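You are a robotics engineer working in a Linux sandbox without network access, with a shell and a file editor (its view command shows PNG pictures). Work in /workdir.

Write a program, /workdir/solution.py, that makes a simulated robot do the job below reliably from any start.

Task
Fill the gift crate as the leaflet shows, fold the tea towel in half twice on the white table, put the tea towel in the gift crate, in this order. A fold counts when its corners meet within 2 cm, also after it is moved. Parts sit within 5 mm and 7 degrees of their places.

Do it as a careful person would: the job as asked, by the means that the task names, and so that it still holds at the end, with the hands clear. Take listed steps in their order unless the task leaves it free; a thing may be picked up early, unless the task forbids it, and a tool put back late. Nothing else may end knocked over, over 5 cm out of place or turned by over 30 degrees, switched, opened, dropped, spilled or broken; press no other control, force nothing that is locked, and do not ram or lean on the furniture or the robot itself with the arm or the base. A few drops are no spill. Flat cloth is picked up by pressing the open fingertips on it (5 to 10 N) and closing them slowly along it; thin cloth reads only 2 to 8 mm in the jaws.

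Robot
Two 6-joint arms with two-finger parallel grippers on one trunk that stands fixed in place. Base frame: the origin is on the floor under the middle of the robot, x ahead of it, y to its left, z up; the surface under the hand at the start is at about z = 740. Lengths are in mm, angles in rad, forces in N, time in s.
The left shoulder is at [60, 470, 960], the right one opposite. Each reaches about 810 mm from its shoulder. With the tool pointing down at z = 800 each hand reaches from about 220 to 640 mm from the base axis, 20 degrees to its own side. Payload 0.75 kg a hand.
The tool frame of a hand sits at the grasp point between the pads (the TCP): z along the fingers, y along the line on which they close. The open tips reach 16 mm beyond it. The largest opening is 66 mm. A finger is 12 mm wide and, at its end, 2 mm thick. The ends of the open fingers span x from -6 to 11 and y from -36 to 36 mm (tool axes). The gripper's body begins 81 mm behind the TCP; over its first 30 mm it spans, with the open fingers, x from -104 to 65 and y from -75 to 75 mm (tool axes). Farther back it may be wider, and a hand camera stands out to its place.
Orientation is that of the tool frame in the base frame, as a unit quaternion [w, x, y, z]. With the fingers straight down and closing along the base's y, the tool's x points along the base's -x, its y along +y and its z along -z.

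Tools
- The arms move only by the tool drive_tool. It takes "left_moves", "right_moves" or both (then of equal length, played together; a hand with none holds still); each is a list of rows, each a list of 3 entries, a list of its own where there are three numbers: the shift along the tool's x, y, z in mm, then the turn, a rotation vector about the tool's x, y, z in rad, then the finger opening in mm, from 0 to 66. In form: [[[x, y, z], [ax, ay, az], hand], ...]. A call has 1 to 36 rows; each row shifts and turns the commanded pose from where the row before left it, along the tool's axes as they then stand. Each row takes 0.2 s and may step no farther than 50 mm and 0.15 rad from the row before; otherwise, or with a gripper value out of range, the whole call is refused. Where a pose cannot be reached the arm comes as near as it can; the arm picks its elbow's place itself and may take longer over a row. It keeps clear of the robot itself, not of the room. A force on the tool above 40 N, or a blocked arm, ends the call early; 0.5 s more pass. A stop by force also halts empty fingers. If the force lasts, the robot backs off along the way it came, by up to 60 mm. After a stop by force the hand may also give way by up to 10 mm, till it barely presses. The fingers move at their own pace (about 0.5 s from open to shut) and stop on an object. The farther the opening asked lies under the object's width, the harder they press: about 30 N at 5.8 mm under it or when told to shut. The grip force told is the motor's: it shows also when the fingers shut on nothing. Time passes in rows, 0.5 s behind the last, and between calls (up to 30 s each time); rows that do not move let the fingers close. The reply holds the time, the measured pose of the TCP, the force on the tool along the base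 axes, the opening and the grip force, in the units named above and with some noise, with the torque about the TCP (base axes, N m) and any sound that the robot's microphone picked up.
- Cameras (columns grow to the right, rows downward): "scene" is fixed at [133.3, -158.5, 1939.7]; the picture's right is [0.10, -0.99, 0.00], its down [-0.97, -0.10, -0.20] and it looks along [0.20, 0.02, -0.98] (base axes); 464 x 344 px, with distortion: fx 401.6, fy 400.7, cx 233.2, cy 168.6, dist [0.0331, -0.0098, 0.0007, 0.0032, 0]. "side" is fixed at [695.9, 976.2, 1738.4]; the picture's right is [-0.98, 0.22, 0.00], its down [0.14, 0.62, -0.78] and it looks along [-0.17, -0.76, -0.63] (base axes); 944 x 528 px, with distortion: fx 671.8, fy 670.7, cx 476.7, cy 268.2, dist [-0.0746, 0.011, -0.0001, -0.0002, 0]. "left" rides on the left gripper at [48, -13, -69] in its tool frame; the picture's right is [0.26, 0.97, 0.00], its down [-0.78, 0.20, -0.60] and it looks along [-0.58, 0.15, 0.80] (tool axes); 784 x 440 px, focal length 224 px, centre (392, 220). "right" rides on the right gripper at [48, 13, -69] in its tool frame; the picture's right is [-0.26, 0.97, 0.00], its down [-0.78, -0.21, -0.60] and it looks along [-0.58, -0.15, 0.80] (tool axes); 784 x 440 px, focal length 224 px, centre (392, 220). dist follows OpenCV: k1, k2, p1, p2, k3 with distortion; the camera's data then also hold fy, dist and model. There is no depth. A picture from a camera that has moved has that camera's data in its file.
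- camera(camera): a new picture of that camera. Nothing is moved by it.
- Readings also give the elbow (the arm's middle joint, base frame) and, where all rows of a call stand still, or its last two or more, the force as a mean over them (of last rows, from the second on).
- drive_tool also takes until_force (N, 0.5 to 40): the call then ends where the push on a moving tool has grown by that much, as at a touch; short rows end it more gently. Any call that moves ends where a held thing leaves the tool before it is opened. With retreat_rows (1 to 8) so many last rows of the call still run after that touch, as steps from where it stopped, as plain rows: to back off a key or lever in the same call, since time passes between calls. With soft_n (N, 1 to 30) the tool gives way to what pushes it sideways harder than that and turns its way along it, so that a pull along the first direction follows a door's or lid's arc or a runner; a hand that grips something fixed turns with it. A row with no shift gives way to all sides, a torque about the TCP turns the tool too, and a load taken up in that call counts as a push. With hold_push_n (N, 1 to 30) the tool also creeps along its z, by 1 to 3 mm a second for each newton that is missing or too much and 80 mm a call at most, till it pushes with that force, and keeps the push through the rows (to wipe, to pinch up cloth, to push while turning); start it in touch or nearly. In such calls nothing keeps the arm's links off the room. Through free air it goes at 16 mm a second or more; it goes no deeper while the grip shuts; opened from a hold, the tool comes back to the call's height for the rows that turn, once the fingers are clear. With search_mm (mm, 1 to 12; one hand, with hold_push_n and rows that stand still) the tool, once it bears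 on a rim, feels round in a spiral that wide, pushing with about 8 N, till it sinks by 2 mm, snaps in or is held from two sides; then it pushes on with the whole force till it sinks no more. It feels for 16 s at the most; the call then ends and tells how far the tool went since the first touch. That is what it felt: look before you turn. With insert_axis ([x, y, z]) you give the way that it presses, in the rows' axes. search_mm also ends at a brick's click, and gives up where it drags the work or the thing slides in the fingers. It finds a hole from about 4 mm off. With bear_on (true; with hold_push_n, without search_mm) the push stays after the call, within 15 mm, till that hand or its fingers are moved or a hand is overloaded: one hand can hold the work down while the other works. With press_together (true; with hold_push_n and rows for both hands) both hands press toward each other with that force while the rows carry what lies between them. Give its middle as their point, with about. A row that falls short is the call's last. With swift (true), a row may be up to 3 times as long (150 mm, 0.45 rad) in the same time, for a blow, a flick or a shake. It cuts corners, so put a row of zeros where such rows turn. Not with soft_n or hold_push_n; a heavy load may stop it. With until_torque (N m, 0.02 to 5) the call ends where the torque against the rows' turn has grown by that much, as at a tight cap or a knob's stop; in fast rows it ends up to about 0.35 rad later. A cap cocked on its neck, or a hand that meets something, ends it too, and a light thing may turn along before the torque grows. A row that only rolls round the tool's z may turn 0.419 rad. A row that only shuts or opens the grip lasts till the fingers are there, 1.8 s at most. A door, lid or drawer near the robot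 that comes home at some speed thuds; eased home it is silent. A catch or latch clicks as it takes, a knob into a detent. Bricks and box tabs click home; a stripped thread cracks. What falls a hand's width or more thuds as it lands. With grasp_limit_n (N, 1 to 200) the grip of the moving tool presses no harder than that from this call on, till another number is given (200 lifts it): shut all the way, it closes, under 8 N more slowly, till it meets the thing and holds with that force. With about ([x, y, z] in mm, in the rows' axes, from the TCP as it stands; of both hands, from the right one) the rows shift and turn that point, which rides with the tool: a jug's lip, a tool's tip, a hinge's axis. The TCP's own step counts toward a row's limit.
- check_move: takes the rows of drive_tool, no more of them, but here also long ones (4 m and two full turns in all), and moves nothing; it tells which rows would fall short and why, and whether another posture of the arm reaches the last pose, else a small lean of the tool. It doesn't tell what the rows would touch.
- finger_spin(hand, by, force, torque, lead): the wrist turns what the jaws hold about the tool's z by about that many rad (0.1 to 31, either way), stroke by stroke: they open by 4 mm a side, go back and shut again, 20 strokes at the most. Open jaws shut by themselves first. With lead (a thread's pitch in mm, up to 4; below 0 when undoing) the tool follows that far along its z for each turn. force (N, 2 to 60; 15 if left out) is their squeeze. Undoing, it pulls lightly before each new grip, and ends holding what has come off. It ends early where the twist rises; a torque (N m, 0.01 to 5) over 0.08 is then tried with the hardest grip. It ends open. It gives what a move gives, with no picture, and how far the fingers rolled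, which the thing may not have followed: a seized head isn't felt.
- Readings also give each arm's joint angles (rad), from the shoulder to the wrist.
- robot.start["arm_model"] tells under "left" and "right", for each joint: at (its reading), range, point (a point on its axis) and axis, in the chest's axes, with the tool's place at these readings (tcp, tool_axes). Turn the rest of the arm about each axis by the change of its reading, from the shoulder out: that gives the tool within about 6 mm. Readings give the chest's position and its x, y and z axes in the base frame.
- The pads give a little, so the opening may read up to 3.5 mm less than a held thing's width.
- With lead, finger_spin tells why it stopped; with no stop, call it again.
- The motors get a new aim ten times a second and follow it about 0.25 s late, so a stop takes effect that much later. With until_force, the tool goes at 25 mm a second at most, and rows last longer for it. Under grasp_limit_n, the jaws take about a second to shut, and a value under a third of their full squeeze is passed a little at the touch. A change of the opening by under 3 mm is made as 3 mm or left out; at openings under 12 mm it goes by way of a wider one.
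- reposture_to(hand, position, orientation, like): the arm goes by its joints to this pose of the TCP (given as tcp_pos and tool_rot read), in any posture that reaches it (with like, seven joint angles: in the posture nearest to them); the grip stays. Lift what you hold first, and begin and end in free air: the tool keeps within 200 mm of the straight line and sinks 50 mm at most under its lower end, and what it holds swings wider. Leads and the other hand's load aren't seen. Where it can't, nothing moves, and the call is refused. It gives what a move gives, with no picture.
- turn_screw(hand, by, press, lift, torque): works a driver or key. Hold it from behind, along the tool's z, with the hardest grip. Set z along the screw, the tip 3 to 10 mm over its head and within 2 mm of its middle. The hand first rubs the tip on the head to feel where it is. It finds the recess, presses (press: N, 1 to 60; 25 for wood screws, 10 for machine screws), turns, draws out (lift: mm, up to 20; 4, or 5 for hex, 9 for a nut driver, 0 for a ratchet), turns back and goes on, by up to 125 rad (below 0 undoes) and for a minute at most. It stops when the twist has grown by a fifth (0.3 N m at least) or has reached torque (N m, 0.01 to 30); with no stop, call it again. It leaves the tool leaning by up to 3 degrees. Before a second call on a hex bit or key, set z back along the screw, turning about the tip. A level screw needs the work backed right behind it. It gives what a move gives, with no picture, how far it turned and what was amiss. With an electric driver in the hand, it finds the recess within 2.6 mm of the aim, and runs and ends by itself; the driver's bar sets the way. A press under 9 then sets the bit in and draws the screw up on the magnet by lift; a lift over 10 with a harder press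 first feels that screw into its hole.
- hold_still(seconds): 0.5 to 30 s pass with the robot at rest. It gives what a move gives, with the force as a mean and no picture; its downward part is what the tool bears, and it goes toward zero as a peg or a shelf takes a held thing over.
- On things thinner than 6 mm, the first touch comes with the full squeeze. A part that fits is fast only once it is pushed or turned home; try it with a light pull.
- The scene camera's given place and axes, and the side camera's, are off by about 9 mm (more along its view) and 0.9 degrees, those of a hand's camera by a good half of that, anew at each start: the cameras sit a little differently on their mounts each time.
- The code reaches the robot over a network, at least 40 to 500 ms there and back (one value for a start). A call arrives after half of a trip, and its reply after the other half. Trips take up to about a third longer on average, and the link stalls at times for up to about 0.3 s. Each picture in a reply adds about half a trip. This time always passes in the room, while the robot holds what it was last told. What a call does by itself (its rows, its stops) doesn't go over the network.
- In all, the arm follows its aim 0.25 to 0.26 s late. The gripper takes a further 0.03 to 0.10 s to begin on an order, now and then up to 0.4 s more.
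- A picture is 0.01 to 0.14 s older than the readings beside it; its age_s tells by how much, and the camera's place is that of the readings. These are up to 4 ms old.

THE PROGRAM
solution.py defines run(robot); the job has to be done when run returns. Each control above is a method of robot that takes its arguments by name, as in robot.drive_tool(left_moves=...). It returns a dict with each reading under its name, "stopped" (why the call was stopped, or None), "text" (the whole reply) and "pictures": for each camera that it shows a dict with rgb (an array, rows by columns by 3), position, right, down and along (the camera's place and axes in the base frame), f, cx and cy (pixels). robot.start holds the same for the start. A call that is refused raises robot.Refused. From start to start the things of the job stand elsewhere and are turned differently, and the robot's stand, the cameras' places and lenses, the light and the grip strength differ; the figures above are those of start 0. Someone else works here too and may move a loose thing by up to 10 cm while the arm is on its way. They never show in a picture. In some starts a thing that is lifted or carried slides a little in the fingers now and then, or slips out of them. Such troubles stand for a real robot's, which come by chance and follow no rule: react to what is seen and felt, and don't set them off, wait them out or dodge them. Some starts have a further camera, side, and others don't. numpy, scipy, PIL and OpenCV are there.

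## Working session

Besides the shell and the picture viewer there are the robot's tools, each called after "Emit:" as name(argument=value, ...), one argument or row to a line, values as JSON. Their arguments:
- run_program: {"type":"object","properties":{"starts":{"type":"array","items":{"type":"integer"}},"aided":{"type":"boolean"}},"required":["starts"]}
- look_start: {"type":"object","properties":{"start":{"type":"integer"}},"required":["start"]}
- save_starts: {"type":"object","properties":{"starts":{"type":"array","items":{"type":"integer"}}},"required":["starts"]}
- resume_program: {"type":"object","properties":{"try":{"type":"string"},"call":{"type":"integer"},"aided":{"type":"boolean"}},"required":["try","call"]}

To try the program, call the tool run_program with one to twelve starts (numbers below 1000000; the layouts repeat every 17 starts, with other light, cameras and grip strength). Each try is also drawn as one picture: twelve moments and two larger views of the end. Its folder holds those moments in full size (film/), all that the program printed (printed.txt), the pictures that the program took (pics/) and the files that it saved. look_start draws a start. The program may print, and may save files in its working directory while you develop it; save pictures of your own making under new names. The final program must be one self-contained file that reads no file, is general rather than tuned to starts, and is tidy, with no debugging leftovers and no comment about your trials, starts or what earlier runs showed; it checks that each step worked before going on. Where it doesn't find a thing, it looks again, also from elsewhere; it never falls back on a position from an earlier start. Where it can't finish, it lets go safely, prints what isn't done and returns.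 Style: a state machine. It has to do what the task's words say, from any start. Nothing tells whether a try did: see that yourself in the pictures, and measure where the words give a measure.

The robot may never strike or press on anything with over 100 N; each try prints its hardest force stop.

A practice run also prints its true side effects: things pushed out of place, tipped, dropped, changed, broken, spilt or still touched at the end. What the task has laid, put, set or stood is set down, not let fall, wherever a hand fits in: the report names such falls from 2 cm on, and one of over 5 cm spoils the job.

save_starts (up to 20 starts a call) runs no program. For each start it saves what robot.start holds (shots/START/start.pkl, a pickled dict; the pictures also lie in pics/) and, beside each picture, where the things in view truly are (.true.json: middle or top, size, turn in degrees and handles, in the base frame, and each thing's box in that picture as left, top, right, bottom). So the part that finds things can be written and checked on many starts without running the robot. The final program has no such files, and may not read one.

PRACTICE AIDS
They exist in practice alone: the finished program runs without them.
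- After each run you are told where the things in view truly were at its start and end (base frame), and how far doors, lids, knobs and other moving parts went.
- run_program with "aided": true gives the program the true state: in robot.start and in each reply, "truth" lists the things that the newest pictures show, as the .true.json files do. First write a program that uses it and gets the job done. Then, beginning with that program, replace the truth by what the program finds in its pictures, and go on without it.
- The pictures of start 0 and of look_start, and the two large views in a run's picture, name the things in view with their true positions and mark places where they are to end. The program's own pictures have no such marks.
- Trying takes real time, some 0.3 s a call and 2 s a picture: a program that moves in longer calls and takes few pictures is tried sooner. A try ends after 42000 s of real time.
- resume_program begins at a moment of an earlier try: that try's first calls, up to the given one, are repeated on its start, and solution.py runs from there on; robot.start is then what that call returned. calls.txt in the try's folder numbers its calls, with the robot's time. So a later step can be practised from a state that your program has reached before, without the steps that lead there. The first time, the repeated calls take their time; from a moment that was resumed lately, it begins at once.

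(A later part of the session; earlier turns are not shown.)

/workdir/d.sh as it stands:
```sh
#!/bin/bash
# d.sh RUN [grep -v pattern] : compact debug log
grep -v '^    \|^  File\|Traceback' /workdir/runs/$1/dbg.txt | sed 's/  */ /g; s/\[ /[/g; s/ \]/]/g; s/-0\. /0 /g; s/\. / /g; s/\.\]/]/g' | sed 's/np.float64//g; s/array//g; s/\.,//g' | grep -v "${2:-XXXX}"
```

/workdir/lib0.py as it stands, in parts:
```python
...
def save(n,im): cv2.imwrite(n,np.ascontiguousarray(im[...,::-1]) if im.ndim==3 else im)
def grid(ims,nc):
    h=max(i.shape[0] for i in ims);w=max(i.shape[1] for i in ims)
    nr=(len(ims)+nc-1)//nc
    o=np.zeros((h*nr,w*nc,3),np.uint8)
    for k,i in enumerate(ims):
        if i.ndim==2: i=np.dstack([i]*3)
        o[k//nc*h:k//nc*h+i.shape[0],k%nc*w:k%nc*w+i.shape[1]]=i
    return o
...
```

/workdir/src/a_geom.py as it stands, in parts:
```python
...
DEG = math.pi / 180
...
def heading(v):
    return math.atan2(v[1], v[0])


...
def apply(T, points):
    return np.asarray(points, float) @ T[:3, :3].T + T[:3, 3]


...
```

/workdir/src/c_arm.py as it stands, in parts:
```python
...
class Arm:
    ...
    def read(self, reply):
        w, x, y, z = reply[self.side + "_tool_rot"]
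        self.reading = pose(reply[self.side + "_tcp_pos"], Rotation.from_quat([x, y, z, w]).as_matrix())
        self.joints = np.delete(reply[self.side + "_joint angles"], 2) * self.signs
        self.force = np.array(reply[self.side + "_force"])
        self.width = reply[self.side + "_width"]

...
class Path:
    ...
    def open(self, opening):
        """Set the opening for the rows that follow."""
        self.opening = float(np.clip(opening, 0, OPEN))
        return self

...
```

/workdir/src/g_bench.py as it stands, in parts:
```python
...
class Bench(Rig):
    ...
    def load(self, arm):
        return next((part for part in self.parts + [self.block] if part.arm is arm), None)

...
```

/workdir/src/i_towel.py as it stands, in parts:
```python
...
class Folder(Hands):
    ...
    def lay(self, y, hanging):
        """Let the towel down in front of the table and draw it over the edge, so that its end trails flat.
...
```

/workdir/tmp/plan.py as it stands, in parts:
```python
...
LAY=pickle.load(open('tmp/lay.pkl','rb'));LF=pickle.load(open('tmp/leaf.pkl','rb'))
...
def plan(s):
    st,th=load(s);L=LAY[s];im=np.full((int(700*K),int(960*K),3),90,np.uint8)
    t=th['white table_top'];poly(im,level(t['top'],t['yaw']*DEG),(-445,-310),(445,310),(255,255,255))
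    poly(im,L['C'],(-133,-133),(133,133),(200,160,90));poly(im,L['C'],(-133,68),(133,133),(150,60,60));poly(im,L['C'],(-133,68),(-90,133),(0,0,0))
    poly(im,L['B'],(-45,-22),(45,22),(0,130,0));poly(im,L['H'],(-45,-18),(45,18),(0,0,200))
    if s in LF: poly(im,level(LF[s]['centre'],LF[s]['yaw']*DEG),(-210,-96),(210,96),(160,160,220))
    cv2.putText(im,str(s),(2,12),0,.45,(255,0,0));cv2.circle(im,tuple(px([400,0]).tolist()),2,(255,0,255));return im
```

View /workdir/tmp/a.png

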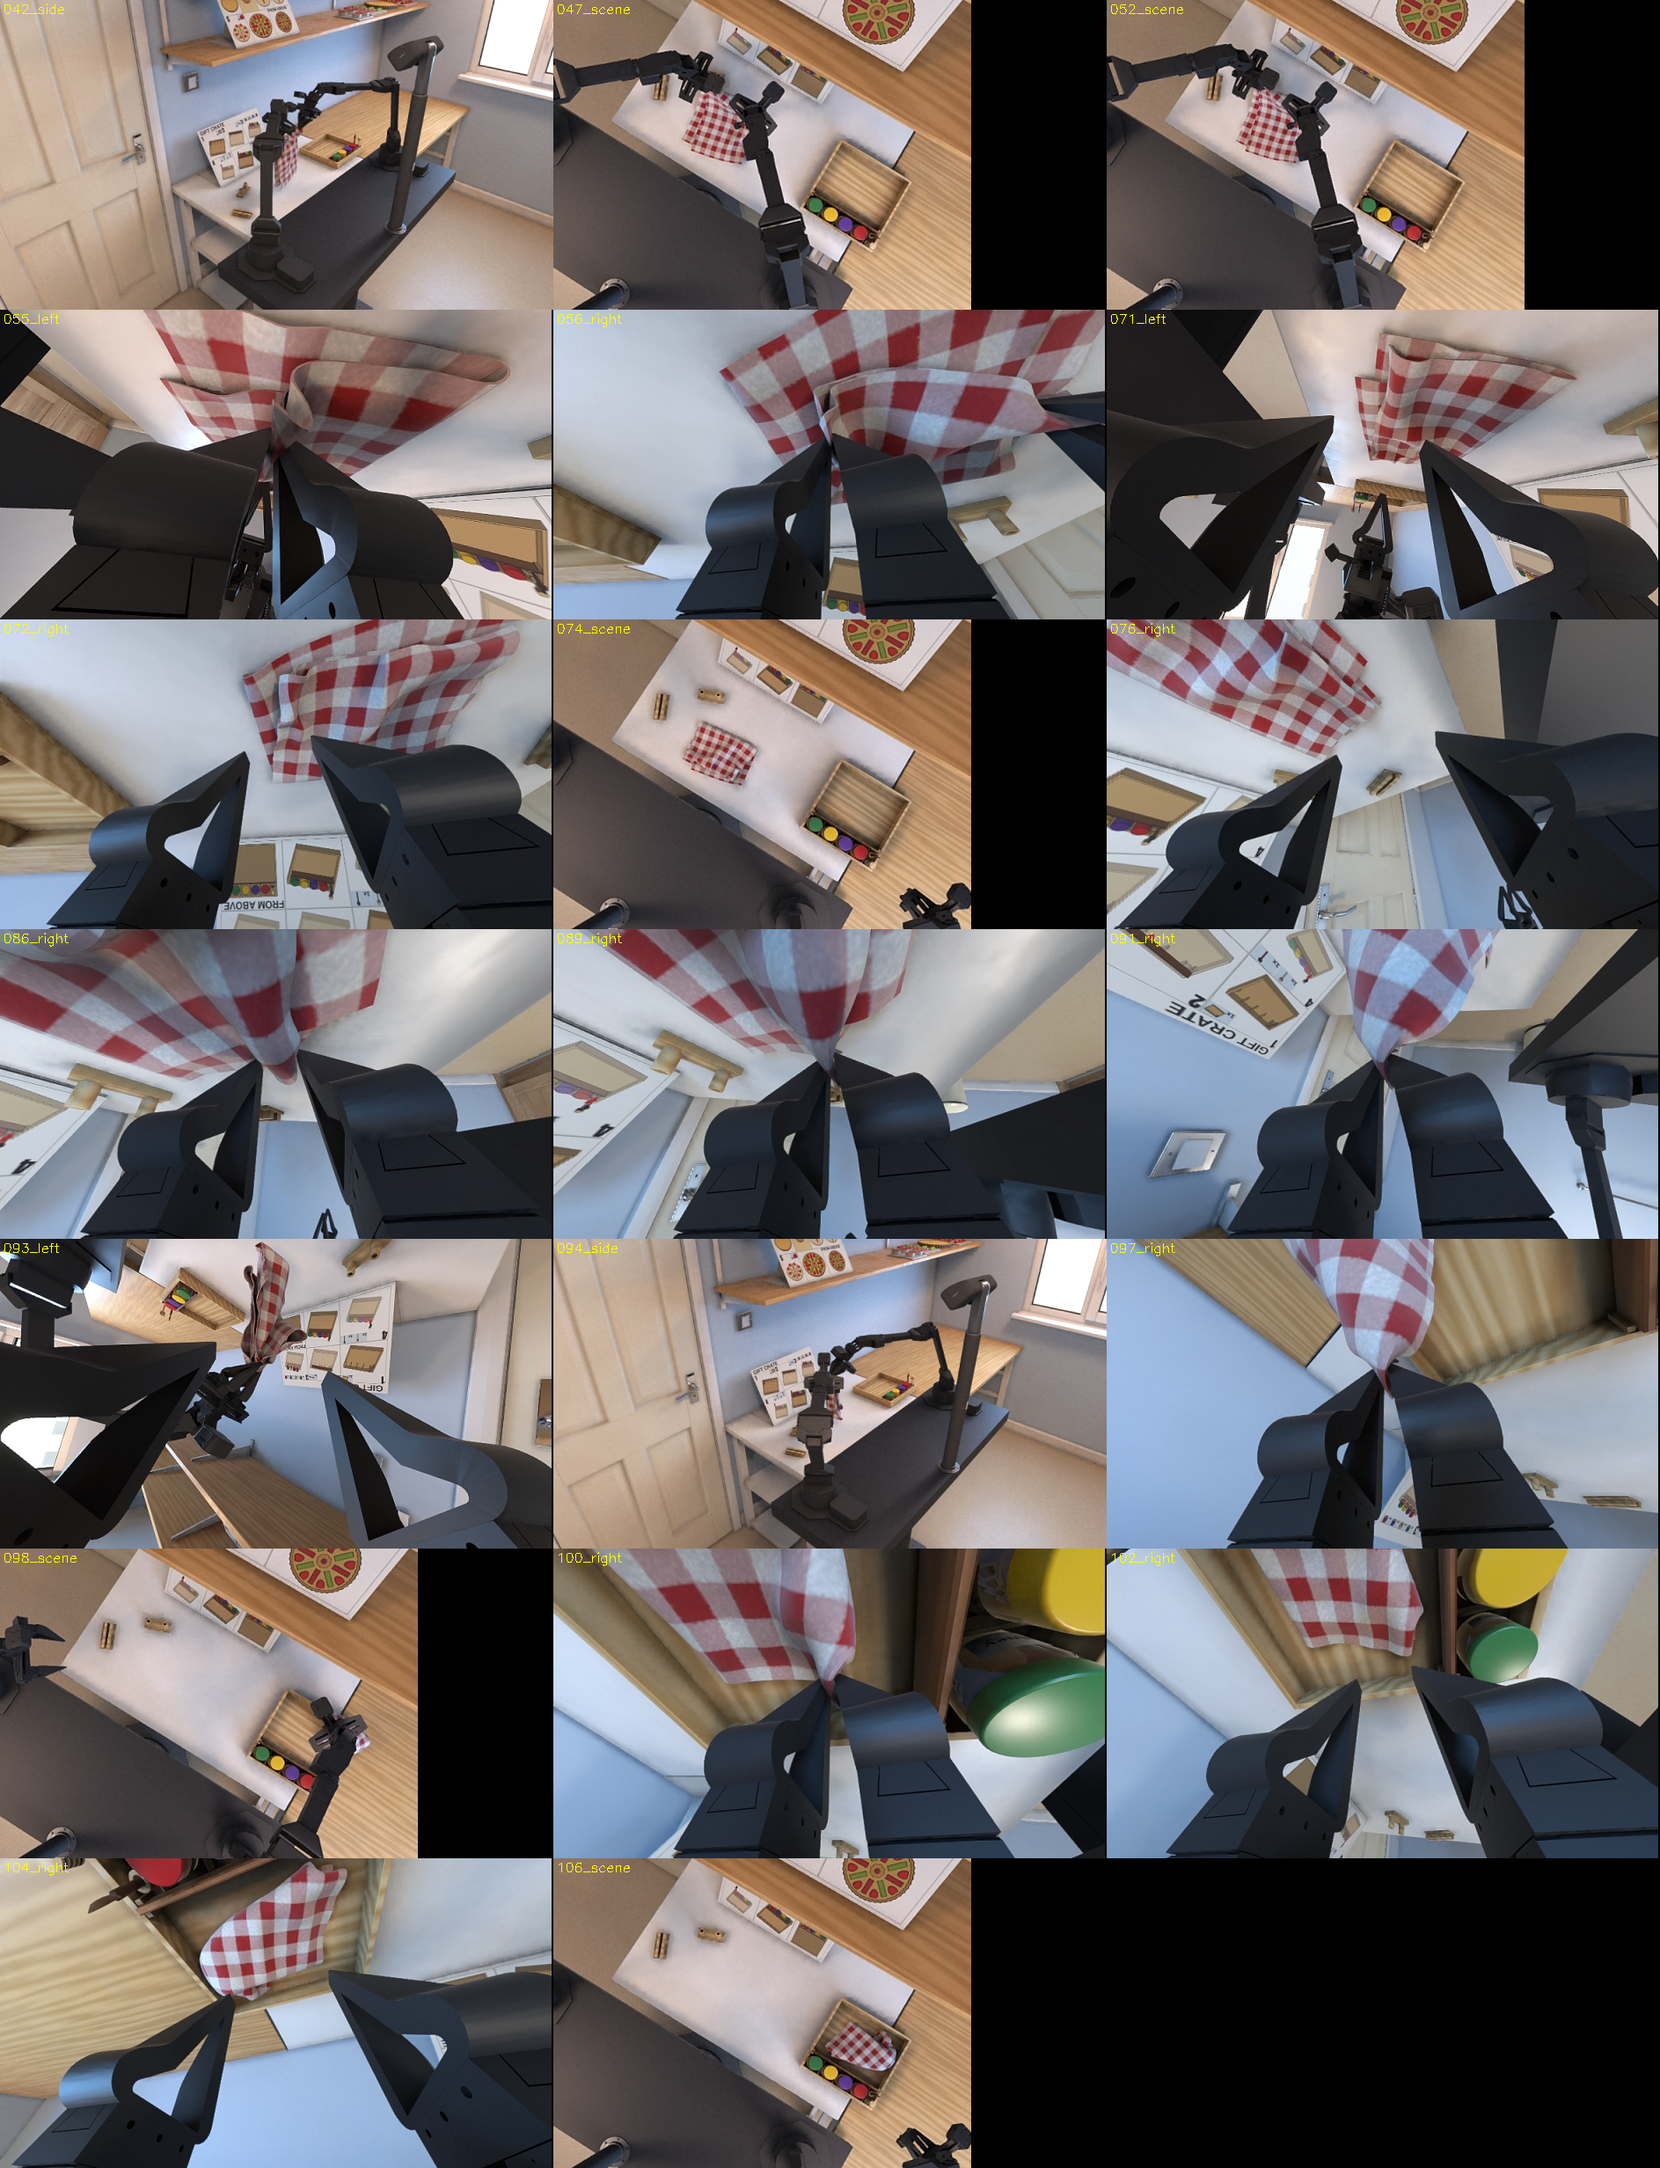

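```bash
cd /workdir; cat tmp/fake.py; cat tmp/plan.py; python3 - <<'E'
import pickle,numpy as np
L=pickle.load(open('tmp/lay.pkl','rb'))
print(type(L), L[0].keys() if hasattr(L[0],'keys') else L[0])
E
```

```text
"dry run of the whole job against a kinematic stand-in (no pictures): tests planning and code paths"
exec(open('exp/v2.py').read()); exec(open('exp/dev.py').read())
import time,traceback,sys
LAY=pickle.load(open('tmp/lay.pkl','rb'));LF=pickle.load(open('tmp/leaf.pkl','rb'))
LF[1]=dict(centre=(779,146,873),yaw=-90);LF[10]=dict(centre=(737,65,873),yaw=-87)
V='-v' in sys.argv
def dbg(*a):
    if a[0]=='TROUBLE': print('   ',[(x.name,x.lineno) for x in traceback.extract_tb(a[2].__traceback__)][1:4])
    if V or a[0] in ('TROUBLE','trail','site','set aside','block to','unreachable','HIT'): print('  ',*a)
def checkpoint(j): dbg('==',j.state.name)
gaps=seat_err=lambda *a:0
class F: pass
class RB:
    Refused=type("R",(Exception,),{})
    truth={}
    def camera(s,camera): pass
def go(s):
    global LOG,own
    LOG=r=RB();r.start,th=load(0);job=Job(r);b=job.bench;l=LAY[s];th=load(s)[1];r.truth={'tea towel':0};r.rows=0
    def run(*paths,**o):
        n=max((len(p.rows) for p in paths),default=0);r.rows+=n+4;worst=99
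        for i in range(n):
            for p in paths:
                if not p.rows: continue
                a=p.arm;old=a.command;a.command,a.opening,a.aim,a.trim,a.play=p.rows[min(i,len(p.rows)-1)];a.joints=a.aim;a.reading=a.links(a.aim)[2]
                g=gap(old,a.command);assert norm(g[:3])<150 and norm(g[3:])<.45,g
                a.width=max(a.opening,r.w.get(a,2))
                c=clearance(hand(round(a.width)),a.pose,b.things(job.packer.part or b.block)+[(hand(round(b.other(a).width)),b.other(a).pose),(ROOM,pose(-12*UP))],5)
                worst=min(worst,c)
                if c<0 and V: print('     hit',a.side,i,n,round(c),a.pose[:3,3].round(),[k for k,o in enumerate(b.things(job.packer.part or b.block)+[(hand(round(b.other(a).width)),b.other(a).pose)]) if clearance(hand(round(a.width)),a.pose,[o],5)<0])
        if worst<-3.5: dbg('HIT',job.state.name,round(worst),job.packer.part and job.packer.part.name)
    r.w={};b.run=run
    def look(arm=None,alone=False):
        v=F();v.arm=arm;v.hidden=0;v.cover=lambda *a:0;return v
    b.look=look;b.check_load=b.look_at_crate=lambda *a:None
    ci=job.packer.close_in
    def close_in(arm,part,grip,*a): r.w[arm]=grip.width;return ci(arm,part,grip,*a)
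    job.packer.close_in=close_in;job.packer.sight=lambda arm,part,belief:belief
    def cp(*a): r.w={};return True
    job.packer.seated=cp
    b.marks[CRATE]=b.survey.landmark(l['C']);b.block.pose=l['B'];t=LF[s];b.fixtures={HOLDER:l['H'],LEAFLET:level(at_height(t['centre'],740),(t['yaw']+90)*DEG)@pose((-96,0,0))}
    t=th['white table_top']['top'];b.edges=(t[0]-310,t[1]+445);c=np.array(th['tea towel']['corners']);c[:,2]=740;b.heap=Solid(np.vstack([c,(c+c.mean(0))/2+55*UP]))
    for p in b.parts: p.pose=l['B']@IN_BLOCK if p.name=='divider' else l['H']@IN_HOLDER[p.name] if p.name in IN_HOLDER else l[p.name]
    f=job.folder
    def patch(v):
        n=job.state.name;S=f.site
        if n=='LIFT_TOWEL': return np.vstack([c,c*.9+.1*c.mean(0)])
        if n=='TAKE_EDGE': return np.array([S+(5,35,0),S+(5,140,0)])
        if n=='SPREAD' or n=='SECOND_FOLD' and f.yaws: return np.array([S+(5,0,0),S+(5,100,0)])
        return np.array([k.tip+d*EX for k in f.corners for d in (0,190 if n=='FIRST_FOLD' else 150)])
    f.patch=patch;b.towel_points=lambda *a,**k:np.zeros((1,3))
    def own(): return np.zeros((1,3))
    f.corner_in=lambda v,e,r=0:(e,True)
    f.lowest_in=lambda a,g:((a.pose@a.seat)[:3,3],tips(b.other(a))+(30,-20,-(380+10*(s%8))))
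    job.state=State.NEXT_PART
    if '-t' in sys.argv:
        for p in b.parts: p.packed=True
    b.park();t0=time.time()
    try: job.run()
    except Exception: print(traceback.format_exc(limit=-3))
    print(s,job.state.name,'sim',r.rows//5,'cpu',round(time.time()-t0),flush=True)
for s in [int(a) for a in sys.argv[1:] if a[0]!='-'] or range(17): go(s)
exec(open('exp/v2.py').read())
LAY=pickle.load(open('tmp/lay.pkl','rb'));LF=pickle.load(open('tmp/leaf.pkl','rb'))
K=.27
def px(P): P=np.asarray(P,float); return np.round(np.stack([(500-P[...,1])*K,(850-P[...,0])*K],-1)).astype(np.int32)
def poly(im,T,lo,hi,c,fill=True):
    q=px(apply(T,[a for a,b in rectangle(lo,hi,0)]))
    cv2.fillPoly(im,[q],c) if fill else cv2.polylines(im,[q],True,c)
def plan(s):
    st,th=load(s);L=LAY[s];im=np.full((int(700*K),int(960*K),3),90,np.uint8)
    t=th['white table_top'];poly(im,level(t['top'],t['yaw']*DEG),(-445,-310),(445,310),(255,255,255))
    poly(im,L['C'],(-133,-133),(133,133),(200,160,90));poly(im,L['C'],(-133,68),(133,133),(150,60,60));poly(im,L['C'],(-133,68),(-90,133),(0,0,0))
    poly(im,L['B'],(-45,-22),(45,22),(0,130,0));poly(im,L['H'],(-45,-18),(45,18),(0,0,200))
    if s in LF: poly(im,level(LF[s]['centre'],LF[s]['yaw']*DEG),(-210,-96),(210,96),(160,160,220))
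    cv2.putText(im,str(s),(2,12),0,.45,(255,0,0));cv2.circle(im,tuple(px([400,0]).tolist()),2,(255,0,255));return im
<class 'dict'> dict_keys(['C', 'H', 'B', 'red jar', 'purple jar', 'yellow jar', 'green jar'])
```

```bash
cd /workdir; cat src/c_arm.py; sed -n '/^class Rig/,$p' src/d_rig.py; grep -n "^def \|^class \|^[A-Z_, ]* = " src/a_geom.py src/f_plan.py src/e_models.py | cut -c1-170
```

```text
# --------------------------------------------------------------------------
# The arms: kinematics, shape, and the error between reading and true pose
# --------------------------------------------------------------------------

OPEN = 66.0
TIP = vec(3, 0, 16)  # middle of the fingertips in the tool frame
FLANGE = np.array([[0.0, 0, 1], [0, 1, 0], [-1, 0, 0]])

# One finger in the tool frame, y counted from its pad: straight edges and convex parts.
FINGER_EDGES = [((-2.1, 0.33, 14.7), (-23.6, 6.3, -44.7)), ((7.0, 0.1, 17.95), (-0.2, 0.0, 17.7)),
                ((14.9, 14.75, -12.0), (8.9, 2.35, 17.2)), ((8.0, 2.2, -21.9), (11.3, 4.2, -39.6)),
                ((11.5, 5.9, -50.95), (2.0, 6.2, -50.75))]
FINGER_PARTS = [
    [(8, 0, 18), (-1, 0, 18), (9, 2, 17), (-1, 2, 17), (15, 15, -12), (-12, 15, -12),
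     (19, 4, -37), (20, 24, -37), (-26, 7, -50), (-26, 25, -50)],
    [(x, y, z) for x, z in ((20, -36), (28, -44), (30, -50), (19, -80), (-26, -50), (-26, -80)) for y in (5, 27)]]
# The rest of the hand: rail, housing, camera and wrist.
PALM_PARTS = [box((-32, -75, -111), (24, 75, -81)),
              [(x, y, z) for x, z in ((-104, -97), (-114, -119), (-68, -138), (-32, -134), (-32, -108))
               for y in (-25, 25)],
              box((24, -22, -92), (65, 22, -68)), box((-38, -38, -220), (38, 38, -111))]

# Joint zeros, place and tilt of the arm's foot, and the camera's seat: how far each may be off.
ARM_SPREAD = np.r_[vec(0.8, 0.7, 0.7, 2.5, 1.8, 2.5) * DEG, 7, 7, 7, vec(0.15, 0.15) * DEG,
                   3.5, 3.5, 3.5, vec(0.35, 0.35, 0.35) * DEG]
# How far each joint trails its command, and what a stretched arm adds to that.
FRICTION = vec(2.4, 4.0, 6.6, 3.0, 4.0, 1.8) / 1000
STRETCH_FRICTION = vec(0, 9.7, 0, 0, 0, 0) / 1000
STRETCH_SAG = vec(0, 17, 11, 0, 0, 0) / 1000


class Arm:
    def __init__(self, side, start):
        model = start["arm_model"][side]
        self.side = side
        self.outward = 1 if side == "left" else -1
        self.signs = vec(-self.outward, 1, 1, -self.outward, 1, -self.outward)
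        points = np.array(model["point"])
        self.shoulder = points[1] + start["chest position"]
        self.upper, self.fore = norm(points[3] - points[1]), norm(points[5] - points[3])
        self.length = norm(model["tcp"] - points[5])
        self.limits = np.delete(np.array(model["range"]), 2, 0)
        at = np.delete(model["at"], 2) * self.signs
        elbow = points[3] - points[1]
        self.crook = math.atan2(elbow @ toward(at[0]), elbow[2]) - at[1]
        self.error = np.zeros(len(ARM_SPREAD))
        self.read(start)
        self.seat = inv(self.reading) @ camera_pose(start["pictures"][side])
        self.opening = min(self.width, OPEN)
        self.rest()

    def rest(self):
        """Take it that the arm is told to stay where it is."""
        self.command, self.aim = self.reading, self.solve(self.reading)
        self.trim, self.play = np.zeros(6), np.zeros(6)

    def read(self, reply):
        w, x, y, z = reply[self.side + "_tool_rot"]
        self.reading = pose(reply[self.side + "_tcp_pos"], Rotation.from_quat([x, y, z, w]).as_matrix())
        self.joints = np.delete(reply[self.side + "_joint angles"], 2) * self.signs
        self.force = np.array(reply[self.side + "_force"])
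        self.width = reply[self.side + "_width"]

    def links(self, q):
        """Elbow, wrist and tool pose for joint angles."""
        R = rot(q[0] * UP)
        elbow = self.shoulder + R @ rot((q[1] + self.crook) * EY)[:, 2] * self.upper
        R = R @ rot((q[1] + q[2] - math.pi / 2) * EY)
        wrist = elbow + R[:, 0] * self.fore
        R = R @ rot(q[3] * EX) @ rot(q[4] * EY)
        return elbow, wrist, pose(wrist + R[:, 0] * self.length, R @ rot(q[5] * EX) @ FLANGE)

    def solve(self, T):
        """Joint angles for a tool pose as it is read, or for the nearest one in reach."""
        w = T[:3, 3] - T[:3, 2] * self.length - self.shoulder
        d, rise = min(max(norm(w), 100), self.upper + self.fore - 1), math.asin(w[2] / norm(w))
        lift = rise + math.acos((self.upper ** 2 + d * d - self.fore ** 2) / (2 * self.upper * d))
        pitch = math.acos((self.fore ** 2 + d * d - self.upper ** 2) / (2 * self.fore * d)) - rise
        M = (rot(heading(w) * UP) @ rot(pitch * EY)).T @ T[:3, :3] @ FLANGE.T
        return vec(heading(w), math.pi / 2 - lift - self.crook, pitch + lift + self.crook,
                   math.atan2(M[1, 0], -M[2, 0]), math.acos(min(1, M[0, 0])), math.atan2(M[0, 1], M[0, 2]))

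    def foot(self, error):
        return pose(self.shoulder) @ twist(np.r_[error[6:11], 0]) @ pose(-self.shoulder)

    def deviation(self, q, error):
        """The motion that takes the pose read at these joint angles to the true one."""
        return self.foot(error) @ self.links(q + error[:6])[2] @ inv(self.links(q)[2])

    def joints_for(self, T):
        """The joint readings with which the tool is truly at T."""
        return self.solve(inv(self.foot(self.error)) @ T) - self.error[:6]

    def pose_at(self, q):
        return self.foot(self.error) @ self.links(q + self.error[:6])[2]

    def strain(self, T):
        """How awkward it is to hold the tool at T; infinite where it is out of easy reach."""
        spare = self.upper + self.fore - norm(T[:3, 3] - T[:3, 2] * self.length - self.shoulder - self.error[6:9])
        if not 8 < spare < 470:
            return math.inf
        q = self.joints_for(T)
        if q[4] < 0.22 or (q < self.limits[:, 0] + 0.04).any() or (q > self.limits[:, 1] - 0.04).any():
            return math.inf
        return 3 * ramp(spare, 90, 8) ** 2 + 2 * ramp(q[4], 0.7, 0.22) ** 2 + (q[3] / 2) ** 2 + (q[5] / 3) ** 4

    def between(self, A, B, step, eased=False):
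        """Poses after A up to B, about `step` mm apart, with the joints turning evenly and no hump on the way."""
        q0, q1 = self.joints_for(A), self.joints_for(B)

        def at(s):
            T = self.pose_at(q0 + (q1 - q0) * s)
            return shifted(T, (A[2, 3] + (B[2, 3] - A[2, 3]) * s - T[2, 3]) * UP)
        track = [at(s) for s in np.linspace(0, 1, 7)]
        effort = 6 * max(max(norm(g[:3]), 300 * norm(g[3:])) for g in map(gap, track, track[1:]))
        pace = np.ones(math.ceil(effort / step + 0.01))
        pace = np.r_[0.4, pace, 0.4] if eased else pace
        return [at(s) for s in pace.cumsum() / pace.sum()]

    @property
    def pose(self):
        return self.deviation(self.joints, self.error) @ self.reading

    @property
    def goal(self):
        """The true pose that the arm was last sent to."""
        return self.pose_at(self.aim)

    @property
    def camera(self):
        return nudged(self.seat, self.error[11:])

    def parts(self):
        """Convex parts of the whole arm as it stands."""
        elbow, wrist, _ = self.links(self.joints)
        cube, T = box((-36,) * 3, (36,) * 3), self.pose
        return ([apply(T, part) for part in fingers(FINGER_PARTS, self.width) + PALM_PARTS]
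                + [np.vstack([elbow + cube, end + cube]) for end in (wrist, self.shoulder)])


def fingers(shapes, width):
    """Shapes of one finger, placed for both fingers at an opening."""
    return [(np.array(shape) + EY * width / 2) * (1, side, 1) for side in (-1, 1) for shape in shapes]


@functools.lru_cache(None)
def hand(opening):
    return Solid(*fingers(FINGER_PARTS, opening), *PALM_PARTS)


class Path:
    """Rows for one arm, given as true poses. Each joint is led by as much as its friction holds it back."""

    def __init__(self, arm):
        self.arm, self.rows = arm, []
        self.end, self.opening = arm.goal, arm.opening
        self.trim, self.play, self.wanted = arm.trim, arm.play, arm.aim + arm.trim

    def add(self, T):
        arm = self.arm
        aim = arm.joints_for(T)
        self.play = np.clip(self.play + (aim + self.trim - self.wanted) / 0.0008, -1, 1)
        self.end, self.wanted = T, aim + self.trim
        stretch = norm((T[:3, 3] - 100 * T[:3, 2] - arm.shoulder)[:2]) / 500
        lead = self.play * (FRICTION + stretch * STRETCH_FRICTION) - stretch * STRETCH_SAG
        self.rows.append((arm.links(self.wanted + lead)[2], self.opening, aim, self.trim, self.play))
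        return self

    def correct(self, gain=1.0, height=True):
        """Make up for what the arm stands off its goal; with height false, only sideways."""
        arm = self.arm
        goal = arm.goal if height else pose(at_height(arm.goal[:3, 3], arm.pose[2, 3]), arm.goal[:3, :3])
        self.trim = np.clip(self.trim + gain * (arm.joints_for(goal) - arm.joints_for(arm.pose)), -0.05, 0.05)
        return self

    def open(self, opening):
        """Set the opening for the rows that follow."""
        self.opening = float(np.clip(opening, 0, OPEN))
        return self

    def wait(self, rows):
        for _ in range(rows):
            self.add(self.end)
        return self

    def line(self, T, step=40.0, rows=None):
        """Straight to T, at most `step` mm a row. A correction fades on the way."""
        first, way = self.end, gap(self.end, T)
        rows = rows or math.ceil(max(norm(way[:3]) / step, norm(way[3:]) / min(0.13, step / 150), 1))
        for i in range(rows):
            self.trim = self.trim * (1 - 0.8 * ramp(norm(way[:3]), 70, 130)) ** (1 / rows)
            self.add(nudged(first, way * (i + 1) / rows))
        return self

    def glide(self, T, point, rows):
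        """To T with a point of the tool going straight, and the joints turning about evenly."""
        q0, q1, begin, end = *map(self.arm.joints_for, (self.end, T)), apply(self.end, point), apply(T, point)
        for s in np.arange(1, rows + 1) / rows:
            turned = self.arm.pose_at(q0 + (q1 - q0) * s)
            self.trim = self.trim * (1 - 0.8 * ramp(norm(end - begin), 70, 130)) ** (1 / rows)
            self.add(shifted(turned, begin + (end - begin) * s - apply(turned, point)))
        return self

    def by(self, d, step=40.0):
        return self.line(shifted(self.end, d), step)

    def swing(self, T, step=100.0):
        """To T with all joints turning evenly."""
        track, trim = self.arm.between(self.end, T, step, eased=True), self.trim
        for i, place in enumerate(track, 1):
            self.trim = trim * (1 - i / len(track))
            self.add(place)
        return self
class Rig:
    def __init__(self, robot):
        self.robot = robot
        self.survey, self.tints = Survey(), collections.defaultdict(list)
        self.left, self.right = self.arms = [Arm(side, robot.start) for side in ("left", "right")]
        self.scene = self.survey.register(Unknown(6), SCENE_SPREAD)
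        for arm in self.arms:
            self.survey.register(arm, ARM_SPREAD)
            self.anchor(arm)
            self.seat_camera(self.view(arm, robot.start["pictures"][arm.side]), 1.0)

    def anchor(self, arm):
        """The fingertips lie within some millimetres of where they are read."""
        q, tip = arm.joints, arm.reading[:3, 3]
        self.survey.add([arm], lambda error: (apply(arm.deviation(q, error), tip) - tip) / 5)

    def seat_camera(self, view, scale=0.3):
        """Learn from the fingers in a picture how the hand's camera sits."""
        arm = view.arm
        seat = arm.camera
        outline = np.concatenate([pieces(a, b, 5) for a, b in FINGER_EDGES])
        one, other = fingers([outline], arm.width)
        edges = np.concatenate([one, other[:, ::-1]])
        fit = EdgeFit(View(view.picture, seat), lambda x: apply(seat @ inv(nudged(seat, x)), edges),
                      LIGHTER, ARM_SPREAD[11:] * scale, contrast=0.1)
        if fit.share > 0.5:
            found = nudged(seat, fit.x)
            scaled = whitener(3 * fit.info, 10 * ARM_SPREAD[11:], np.diag(0.03 * ARM_SPREAD[11:]))
            self.survey.add([arm], lambda error: scaled @ gap(found, nudged(arm.seat, error[11:])))

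    def view(self, arm, picture, alone=False):
        view = View(picture, tints=self.tints[arm])
        told = view.T
        view.arm, view.picture = arm, picture
        if arm is None:
            view.owner, view.placed = self.scene, lambda error: nudged(told, error)
        else:
            q, reading = arm.joints, told @ inv(arm.seat)
            view.owner = arm
            view.placed = lambda error: arm.deviation(q, error) @ reading @ nudged(arm.seat, error[11:])
            arm.reading = reading
        view.T = view.placed(view.owner.error)
        for other in [arm] if alone else self.arms:
            view.hidden |= view.cover(other.parts()[:4 if other is arm else None], 1 if arm is None else 2)
        return view

    def look(self, arm=None, alone=False):
        """A new picture from an arm's camera, or from the scene camera; `alone` if the other arm hides nothing."""
        name = "scene" if arm is None else arm.side
        return self.view(arm, self.robot.camera(camera=name)["pictures"][name], alone)

    def sighted(self, view, mark, fit):
        """Tell the survey that a rigid fit in this view shows the landmark."""
        blur = np.r_[(fit.pose[:3, 3] - view.eye) * 0.8 / fit.size, 0, 0, 0]
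        scaled = whitener(fit.info, np.r_[50, 50, 50, 0.3, 0.3, 0.3], np.vstack([np.diag(SIGHTING_NOISE), blur]))
        quarters = round(heading((inv(mark.first) @ fit.pose)[:3, 0]) / (math.pi / 2))
        before, after = inv(fit.pivot) @ view.T, level((0, 0, 0), quarters * math.pi / 2) @ inv(fit.pose) @ fit.pivot
        placed = view.placed

        def residual(camera_error, mark_error):
            return scaled @ gap(np.eye(4), before @ inv(placed(camera_error)) @ mark.placed(mark_error) @ after)
        self.survey.add([view.owner, mark], residual)
        corrected = view.placed(view.owner.error)
        fit.pose, view.T = corrected @ inv(view.T) @ fit.pose, corrected

    def run(self, *paths, **options):
        """Play paths together. Returns None, or why they were stopped; the paths then keep the rows that are left."""
        paths = [path for path in paths if path.rows]
        total = max((len(path.rows) for path in paths), default=0)
        for first in range(0, total, 36):
            moves, swift = {}, False
            for path in paths:
                arm, rows = path.arm, []
                for i in range(first, min(first + 36, total)):
                    before = arm.command
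                    arm.command, arm.opening, arm.aim, arm.trim, arm.play = path.rows[min(i, len(path.rows) - 1)]
                    step = inv(before) @ arm.command
                    shift, turn = step[:3, 3], rotvec(step[:3, :3])
                    swift |= norm(shift) > 49.9 or norm(turn) > 0.149
                    rows.append([np.round(shift, 4).tolist(), np.round(turn, 6).tolist(), arm.opening])
                moves[arm.side + "_moves"] = rows
            reply = self.robot.drive_tool(**moves, **options, **({"swift": True} if swift else {}))
            for arm in self.arms:
                arm.read(reply)
            if reply["stopped"]:
                dbg('STOP', reply["stopped"])  # DEV
                row = re.search(r"row (\d+)", reply["stopped"])
                for path in paths:
                    path.arm.rest()
                    path.rows = path.rows[first + (int(row[1]) - 1 if row else 36):] or path.rows[-1:]
                return reply["stopped"]
            if "out of reach" in reply["text"]:
                dbg('STOP', re.search(".*out of reach.*", reply["text"])[0])  # DEV
                for path in paths:
                    self.align(path.arm)
                if any(norm(gap(path.end, path.arm.pose)[:3]) > 20 for path in paths):
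                    return "it is out of reach"
        return None

    def align(self, arm):
        """Send the arm to where it is by an absolute pose, so that its commanded pose is known."""
        x, y, z, w = Rotation.from_matrix(arm.reading[:3, :3]).as_quat()
        like = np.insert(arm.joints * arm.signs, 2, 0)
        reply = self.robot.reposture_to(hand=arm.side, position=arm.reading[:3, 3].tolist(),
                                        orientation=[w, x, y, z], like=like.tolist())
        arm.rest()
        arm.read(reply)

    def settle(self, *arms, within=1.5, tries=2):
        """Make up for sag and friction until the arms stand at their goals."""
        for _ in range(tries):
            dbg('   off', *[g6(gap(arm.goal, arm.pose)) for arm in arms])  # DEV
            astray = [arm for arm in arms if norm(gap(arm.pose, arm.goal) * (1, 1, 0.5, 50, 50, 100)) > within]
            if not astray:
                return
            self.move(*(Path(arm).correct().wait(1) for arm in astray))

    def move(self, *paths, **options):
        stopped = self.run(*paths, **options)
        if stopped:
            raise Trouble(stopped)
src/a_geom.py:23:DEG = math.pi / 180
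src/a_geom.py:24:EX, EY, UP = np.eye(3)
src/a_geom.py:25:TOOL_DOWN = np.diag([-1.0, 1.0, -1.0])
src/a_geom.py:28:def vec(*v):
src/a_geom.py:32:def norm(v):
src/a_geom.py:36:def unit(v):
src/a_geom.py:41:def wrap(angle, period=2 * math.pi):
src/a_geom.py:45:def ramp(x, zero, one):
src/a_geom.py:49:def heading(v):
src/a_geom.py:53:def toward(angle):
src/a_geom.py:57:def at_height(p, z):
src/a_geom.py:61:def rot(v):
src/a_geom.py:65:def rotvec(R):
src/a_geom.py:69:def pose(p=(0, 0, 0), R=np.eye(3)):
src/a_geom.py:70:    T = np.eye(4)
src/a_geom.py:75:def level(p, yaw=0.0):
src/a_geom.py:79:def twist(x):
src/a_geom.py:83:def inv(T):
src/a_geom.py:87:def apply(T, points):
src/a_geom.py:91:def shifted(T, d):
src/a_geom.py:95:def nudged(T, x):
src/a_geom.py:100:def gap(A, B):
src/a_geom.py:105:def downward(yaw, lean=0.0, lean_to=None):
src/a_geom.py:111:def tool_yaw(T):
src/a_geom.py:113:    R = T[:3, :3] @ TOOL_DOWN
src/a_geom.py:117:def box(lo, hi):
src/a_geom.py:121:def cylinder(radius, low, high, sides=16):
src/a_geom.py:126:def ellipsoid(radii, height):
src/a_geom.py:131:def pieces(a, b, length):
src/a_geom.py:138:class Solid:
src/a_geom.py:170:def clearance(solid, T, others, far=30.0):
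src/f_plan.py:7:ROUND = [level((0, 0, 0), k * math.pi / 12) for k in range(24)]
src/f_plan.py:8:QUARTERS, TWOFOLD = ROUND[::6], ROUND[::12]
src/f_plan.py:11:class Grip:
src/f_plan.py:15:        R = downward(yaw * DEG, lean * DEG)
src/f_plan.py:24:class Part:
src/f_plan.py:38:def leaflet_parts():
src/f_plan.py:62:ROOM = Solid(box((100, -1100, 600), (900, 600, TABLE)), box((-200, -800, 600), (160, 800, 852)),
src/f_plan.py:64:STAND = Solid(box((-200, -800, 600), (165, 800, 865)))
src/f_plan.py:65:MEETINGS = [vec(400, 0, 880), vec(360, -50, 880), vec(360, 50, 880)]
src/f_plan.py:68:def backed(T, distance):
src/f_plan.py:72:def cheapest(options):
src/f_plan.py:77:def access(arm, part, T, grip, opening, obstacles):
src/f_plan.py:98:def accesses(arm, part, T, obstacles, placing):
src/f_plan.py:105:def meeting(part, giver, held, taker, grip):
src/f_plan.py:122:def handover(part, giver, picks, taker, placings):
src/f_plan.py:135:def route(arm, T, opening, load, obstacles):
src/f_plan.py:165:def side_look(arm, tool, obstacles):
src/f_plan.py:174:def gaze(arm, point, distance, yaw=0.0, lean=0.25):
src/f_plan.py:178:        R = downward(way + yaw * less_yaw, lean + more_lean)
src/f_plan.py:179:        T = pose(point - R @ (vec(48, 0, -69) + distance * unit((-0.2, 0, 1))), R)
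src/e_models.py:7:DRIFT = np.r_[0.7, 0.7, 0.7, vec(0.2, 0.2, 0.2) * DEG]  # how far two views of a still thing may disagree
src/e_models.py:10:class Belief:
src/e_models.py:18:class Model(Solid):
src/e_models.py:70:def sweep(view, image, probes, low, high, yaws, count, cell=4.0):
src/e_models.py:85:        T = level((low[0] + i * cell, low[1] + j * cell, TABLE), yaws[k])
src/e_models.py:91:def rectangle(lo, hi, z):
src/e_models.py:97:class Crate(Model):
src/e_models.py:100:    OUTER, INNER, RIM, FLOOR, SLOT, SOCKET_TOP = 133.0, 125.0, 40.0, 6.0, 68.0, 34.0
src/e_models.py:101:    SOCKETS = {"spoon": (-108, 86.5), "dipper": (-108, 115.5)}
src/e_models.py:102:    BAYS = {"red": (-67.75, 99), "purple": (-13.25, 99), "yellow": (41.25, 99), "green": (96.2, 99)}
src/e_models.py:134:BROWNER = 0.6 * DARKER + 0.6 * WARMER
src/e_models.py:135:LID_TONES = {"red": vec(0.9, -0.9, -0.2), "purple": vec(-0.2, -0.9, 0.9),
src/e_models.py:137:SHAFT = cylinder(3.5, 0, 75, 12)
src/e_models.py:139:CRATE = Crate()
src/e_models.py:140:JARS = {colour: Model(colour, [cylinder(21.5, 44, 57, 32), cylinder(22.5, 0, 44)], [tone, None])
src/e_models.py:142:DIVIDER = Model("wood", [box((-124, -3, 0), (124, 3, 42))], [BROWNER])
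src/e_models.py:143:BLOCK = Model("wood", [box((-45, -22, 0), (45, 22, 18))], [BROWNER])
src/e_models.py:144:SPOON = Model(None, [SHAFT, ellipsoid((10.2, 2, 16.2), 88)], [DARKER, ANY])
src/e_models.py:145:DIPPER = Model("wood", [SHAFT, cylinder(9.5, 75, 97)], [ANY] * 2)
src/e_models.py:146:HOLDER = Model("wood", [box((-45, -18, 0), (45, 18, 12))] + [cylinder(9, 12, 40) + x * EX for x in (-28, 28)],
src/e_models.py:150:def printed(*corners):
src/e_models.py:156:LEAFLET = Model("wood", [[(x, y, z) for x, z in ((-2, 0), (134, 268), (195, 0)) for y in (-212, 212)],
src/e_models.py:162:def joined(*members):
src/e_models.py:168:IN_BLOCK, IN_HOLDER = pose(6 * UP), {"spoon": pose((-28, 0, 12)), "dipper": pose((28, 0, 12))}
src/e_models.py:169:DIVIDER_IN_BLOCK = joined((BLOCK, pose()), (DIVIDER, IN_BLOCK))
src/e_models.py:170:FULL_HOLDER = joined((HOLDER, pose()), (SPOON, IN_HOLDER["spoon"]), (DIPPER, IN_HOLDER["dipper"]))
src/e_models.py:171:DIPPER_IN_HOLDER = joined((HOLDER, pose()), (DIPPER, IN_HOLDER["dipper"]))
src/e_models.py:174:def best_fit(view, model, guesses, shift, turn, least=0.5):
src/e_models.py:185:def brownness(view):
src/e_models.py:189:def find_crate(view, low, high):
src/e_models.py:196:def find_jar(jar, view, low, high):
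src/e_models.py:203:def find_divider(view, low, high):
src/e_models.py:210:def find_leaflet(view, low, high):
src/e_models.py:218:def find_holder(view, low, high, model=FULL_HOLDER):
src/e_models.py:227:def find_block(view, low, high):
```

```bash
cd /workdir; cat > tmp/pl2.py <<'E'
exec(open('tmp/plan.py').read())
ims=[]
for s in range(17):
    L=LAY[s];th=load(s)[1];t=th['white table_top']['top']
    C=L['C'];cs=apply(C,[(a,b,0) for a in(-133,133) for b in (-133,133)])
    print(s,'edge',round(t[0]-310),'y',round(t[1]-445),round(t[1]+445),'crate',C[:2,3].round(),round(heading(C[:3,0])/DEG),'leftmost',cs[cs[:,1].argmax(),:2].round(),'H',L['H'][:2,3].round(),'B',L['B'][:2,3].round())
    ims.append(plan(s))
save('tmp/a.png',grid(ims,6))
E
python3 tmp/pl2.py; sed -n 105,116p src/a_geom.py
```

```text
0 edge 220 y -545 345 crate [ 435. -477.] 89 leftmost [ 304. -342.] H [527. 138.] B [405. 265.]
1 edge 270 y -395 495 crate [ 430. -234.] -93 leftmost [304. -94.] H [592. 327.] B [413. 341.]
2 edge 270 y -495 395 crate [ 435. -332.] -92 leftmost [ 307. -194.] H [601. 223.] B [410. 299.]
3 edge 270 y -395 495 crate [ 482. -356.] -179 leftmost [ 613. -221.] H [709. 413.] B [405. 380.]
4 edge 220 y -445 445 crate [ 423. -270.] 93 leftmost [ 549. -130.] H [591. 346.] B [379. 354.]
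5 edge 220 y -445 445 crate [ 410. -189.] -174 leftmost [528. -43.] H [590. 254.] B [413. 340.]
6 edge 270 y -395 495 crate [ 618. -385.] -56 leftmost [ 654. -200.] H [644. 424.] B [406. 348.]
7 edge 270 y -495 395 crate [ 444. -220.] -6 leftmost [326. -74.] H [626. 325.] B [461. 216.]
8 edge 220 y -445 445 crate [ 439. -323.] -102 leftmost [ 337. -165.] H [609. 355.] B [429. 268.]
9 edge 220 y -445 445 crate [ 429. -357.] 98 leftmost [ 542. -207.] H [578. 374.] B [433. 318.]
10 edge 220 y -445 445 crate [ 416. -375.] 85 leftmost [ 295. -231.] H [607. 374.] B [442. 295.]
11 edge 270 y -445 445 crate [ 416. -197.] 88 leftmost [288. -59.] H [628. 282.] B [433. 356.]
12 edge 220 y -445 445 crate [ 420. -261.] 86 leftmost [ 297. -119.] H [538. 286.] B [370. 301.]
13 edge 220 y -445 445 crate [ 393. -295.] -89 leftmost [ 524. -160.] H [592. 292.] B [424. 367.]
14 edge 270 y -495 395 crate [ 438. -345.] -91 leftmost [ 307. -210.] H [628. 234.] B [473. 301.]
15 edge 220 y -445 445 crate [ 460. -175.] 10 leftmost [568. -21.] H [632. 363.] B [419. 278.]
16 edge 220 y -495 395 crate [ 399. -280.] -91 leftmost [ 268. -145.] H [588. 276.] B [413. 239.]
def downward(yaw, lean=0.0, lean_to=None):
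    """Tool axes: fingers down, camera looking toward yaw, tips leaning toward lean_to."""
    lean_to = yaw if lean_to is None else lean_to
    return rot(-lean * toward(lean_to + math.pi / 2)) @ rot(yaw * UP) @ TOOL_DOWN


def tool_yaw(T):
    """The yaw that `downward` takes to give these axes."""
    R = T[:3, :3] @ TOOL_DOWN
    return math.atan2(R[1, 0] - R[0, 1], R[0, 0] + R[1, 1])
```

View /workdir/tmp/a.png

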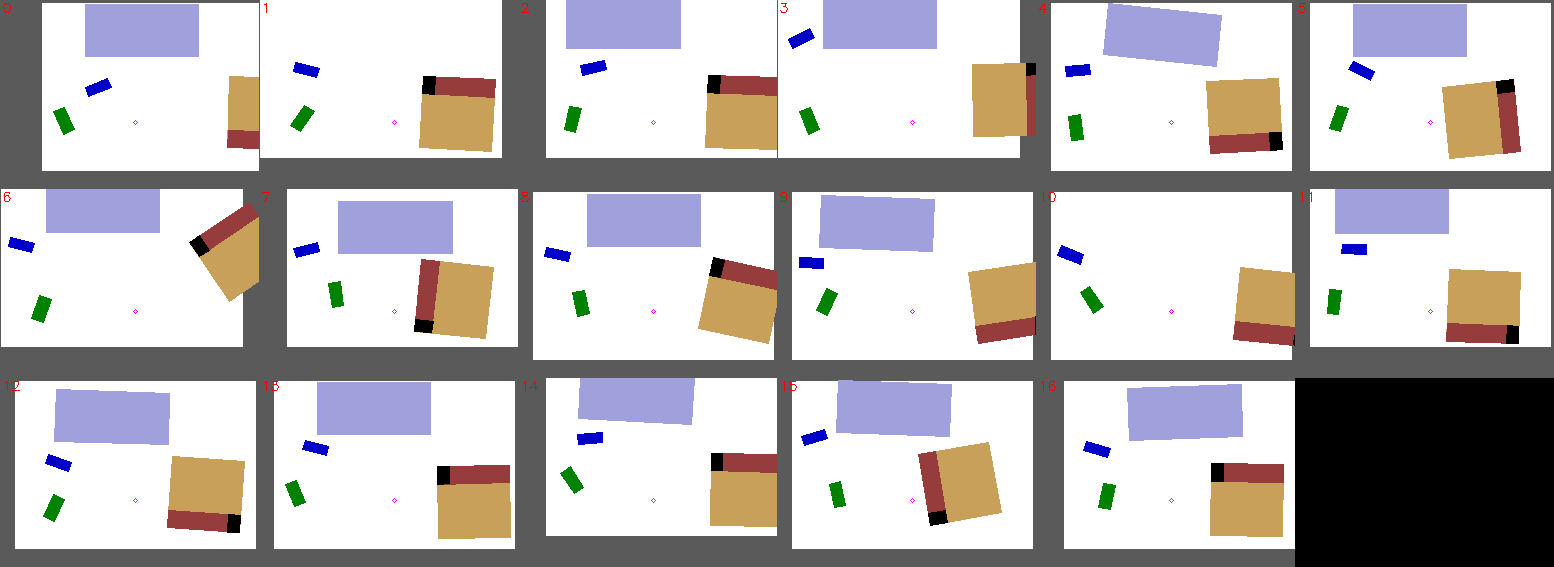

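```bash
cd /workdir; for s in 102 104 105 106 110 111; do echo == $s; ./d.sh 022_start$s ' off \|route' | grep 'FOLDED\|STOWED\|== STOW\|TROUBLE' | cut -c1-170; done; sed -n '/def stow/,/def rescue/p' tmp/i_towel_022.py
```

```text
== 102
[351 643s] FOLDED [240 -100 741] [257 193 744] [266 184 745] [242 -92 745] [9, 12, 293, 277, 285, 285]
[382 688s] FOLDED [237 -111 741] [256 184 746] [246 162 742] [241 -104 748] [10, 24, 295, 266, 273, 288]
[425 769s] FOLDED [396 92 745] [330 72 741] [359 103 746] [367 84 759] [33, 42, 69, 24, 38, 42]
[433 782s] == STOW
[451 819s] STOWED [23 -112 11] [-4 -116 36] [34 -118 41] [25 -112 10] [2, 38, 37, 32, 32, 39]
== 104
[346 711s] FOLDED [316 -121 741] [307 169 742] [308 166 746] [316 -116 743] [5, 5, 290, 282, 287, 285]
[390 794s] FOLDED [418 -52 744] [299 -34 741] [346 142 742] [371 136 744] [193, 182, 120, 25, 206, 184]
[398 809s] TROUBLE SECOND_FOLD the fold is not even
[449 893s] TROUBLE TAKE_DIAGONAL the fingers do not catch it
== 105
[300 588s] TROUBLE TAKE_EDGE it is out of reach
[369 696s] TROUBLE TAKE_DIAGONAL the fingers do not catch it
== 106
[62 95s] TROUBLE PLACE one end has missed its slot
[350 586s] TROUBLE TAKE_EDGE it is out of reach
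[389 648s] TROUBLE TAKE_EDGE it is out of reach
== 110
[361 525s] TROUBLE TAKE_DIAGONAL the fingers do not catch it
[473 704s] FOLDED [255 150 747] [280 -136 743] [269 -140 746] [237 149 741] [19, 12, 287, 290, 290, 288]
[527 780s] FOLDED [347 93 746] [346 66 741] [331 -69 748] [239 -56 741] [184, 136, 27, 93, 162, 162]
[535 791s] TROUBLE SECOND_FOLD the fold is not even
== 111
[366 698s] FOLDED [258 -84 746] [256 205 743] [267 200 748] [268 -79 746] [11, 13, 289, 279, 284, 284]
[400 748s] FOLDED [263 -98 749] [260 195 743] [256 184 746] [263 -89 746] [9, 12, 293, 273, 282, 284]
[444 837s] FOLDED [396 -31 747] [293 48 748] [317 83 745] [347 75 743] [116, 42, 129, 31, 138, 60]
[452 849s] == STOW
[470 885s] STOWED [174 -83 5] [126 -136 1] [52 -129 60] [64 -92 28] [112, 94, 71, 50, 140, 80]
    def stow(self):
        """Take the folded towel by its spine, and draw it over the rim into the crate."""
        bench, arm = self.bench, self.right
        away = unit(self.corners[0].inward + self.corners[1].inward)
        middle = (self.corners[0].tip + self.corners[1].tip) / 2 + TOWEL_WIDTH / 4 * away
        for depth in (2, 5, 8):
            points = self.patch(bench.peek(arm, middle - 40 * unit(at_height(middle - arm.shoulder, 0)), 300, lean=0.1))
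            middle = points.mean(0)
            spine = middle + np.percentile((points - middle) @ away, 99.5) * away
            self.pinch({arm: (spine - 14 * away, [heading(away) + math.pi / 2])}, 46, depth, -16 * away)
            if self.yaws:
                break
        else:
            raise Trouble("the fingers do not catch it")
        self.draw([middle + 150 * UP], [middle + 230 * UP], step=22)
        self.yaws[arm] += wrap(heading(bench.crate[:3, 1]) - heading(away) + 1.2, math.pi) - 1.2
        bench.look(arm); bench.peek(self.left, middle + 140 * UP, 350, lean=1.0)  # DEV
        self.draw([apply(bench.crate, (0, -160, 230))], step=22, rest=3)
        self.draw(*([apply(bench.crate, (0, y, z))] for y, z in ((-160, 160), (-90, 130), (-20, 70), (22, 30))), step=16)
        bench.look(arm)  # DEV
        self.release(arm)
        bench.peek(arm, apply(bench.crate, (0, -30, 0)), 260); dbg('STOWED', *apply(inv(bench.crate), own()).round(), gaps())  # DEV
        return State.INSPECT

    def rescue_towel(self):
```

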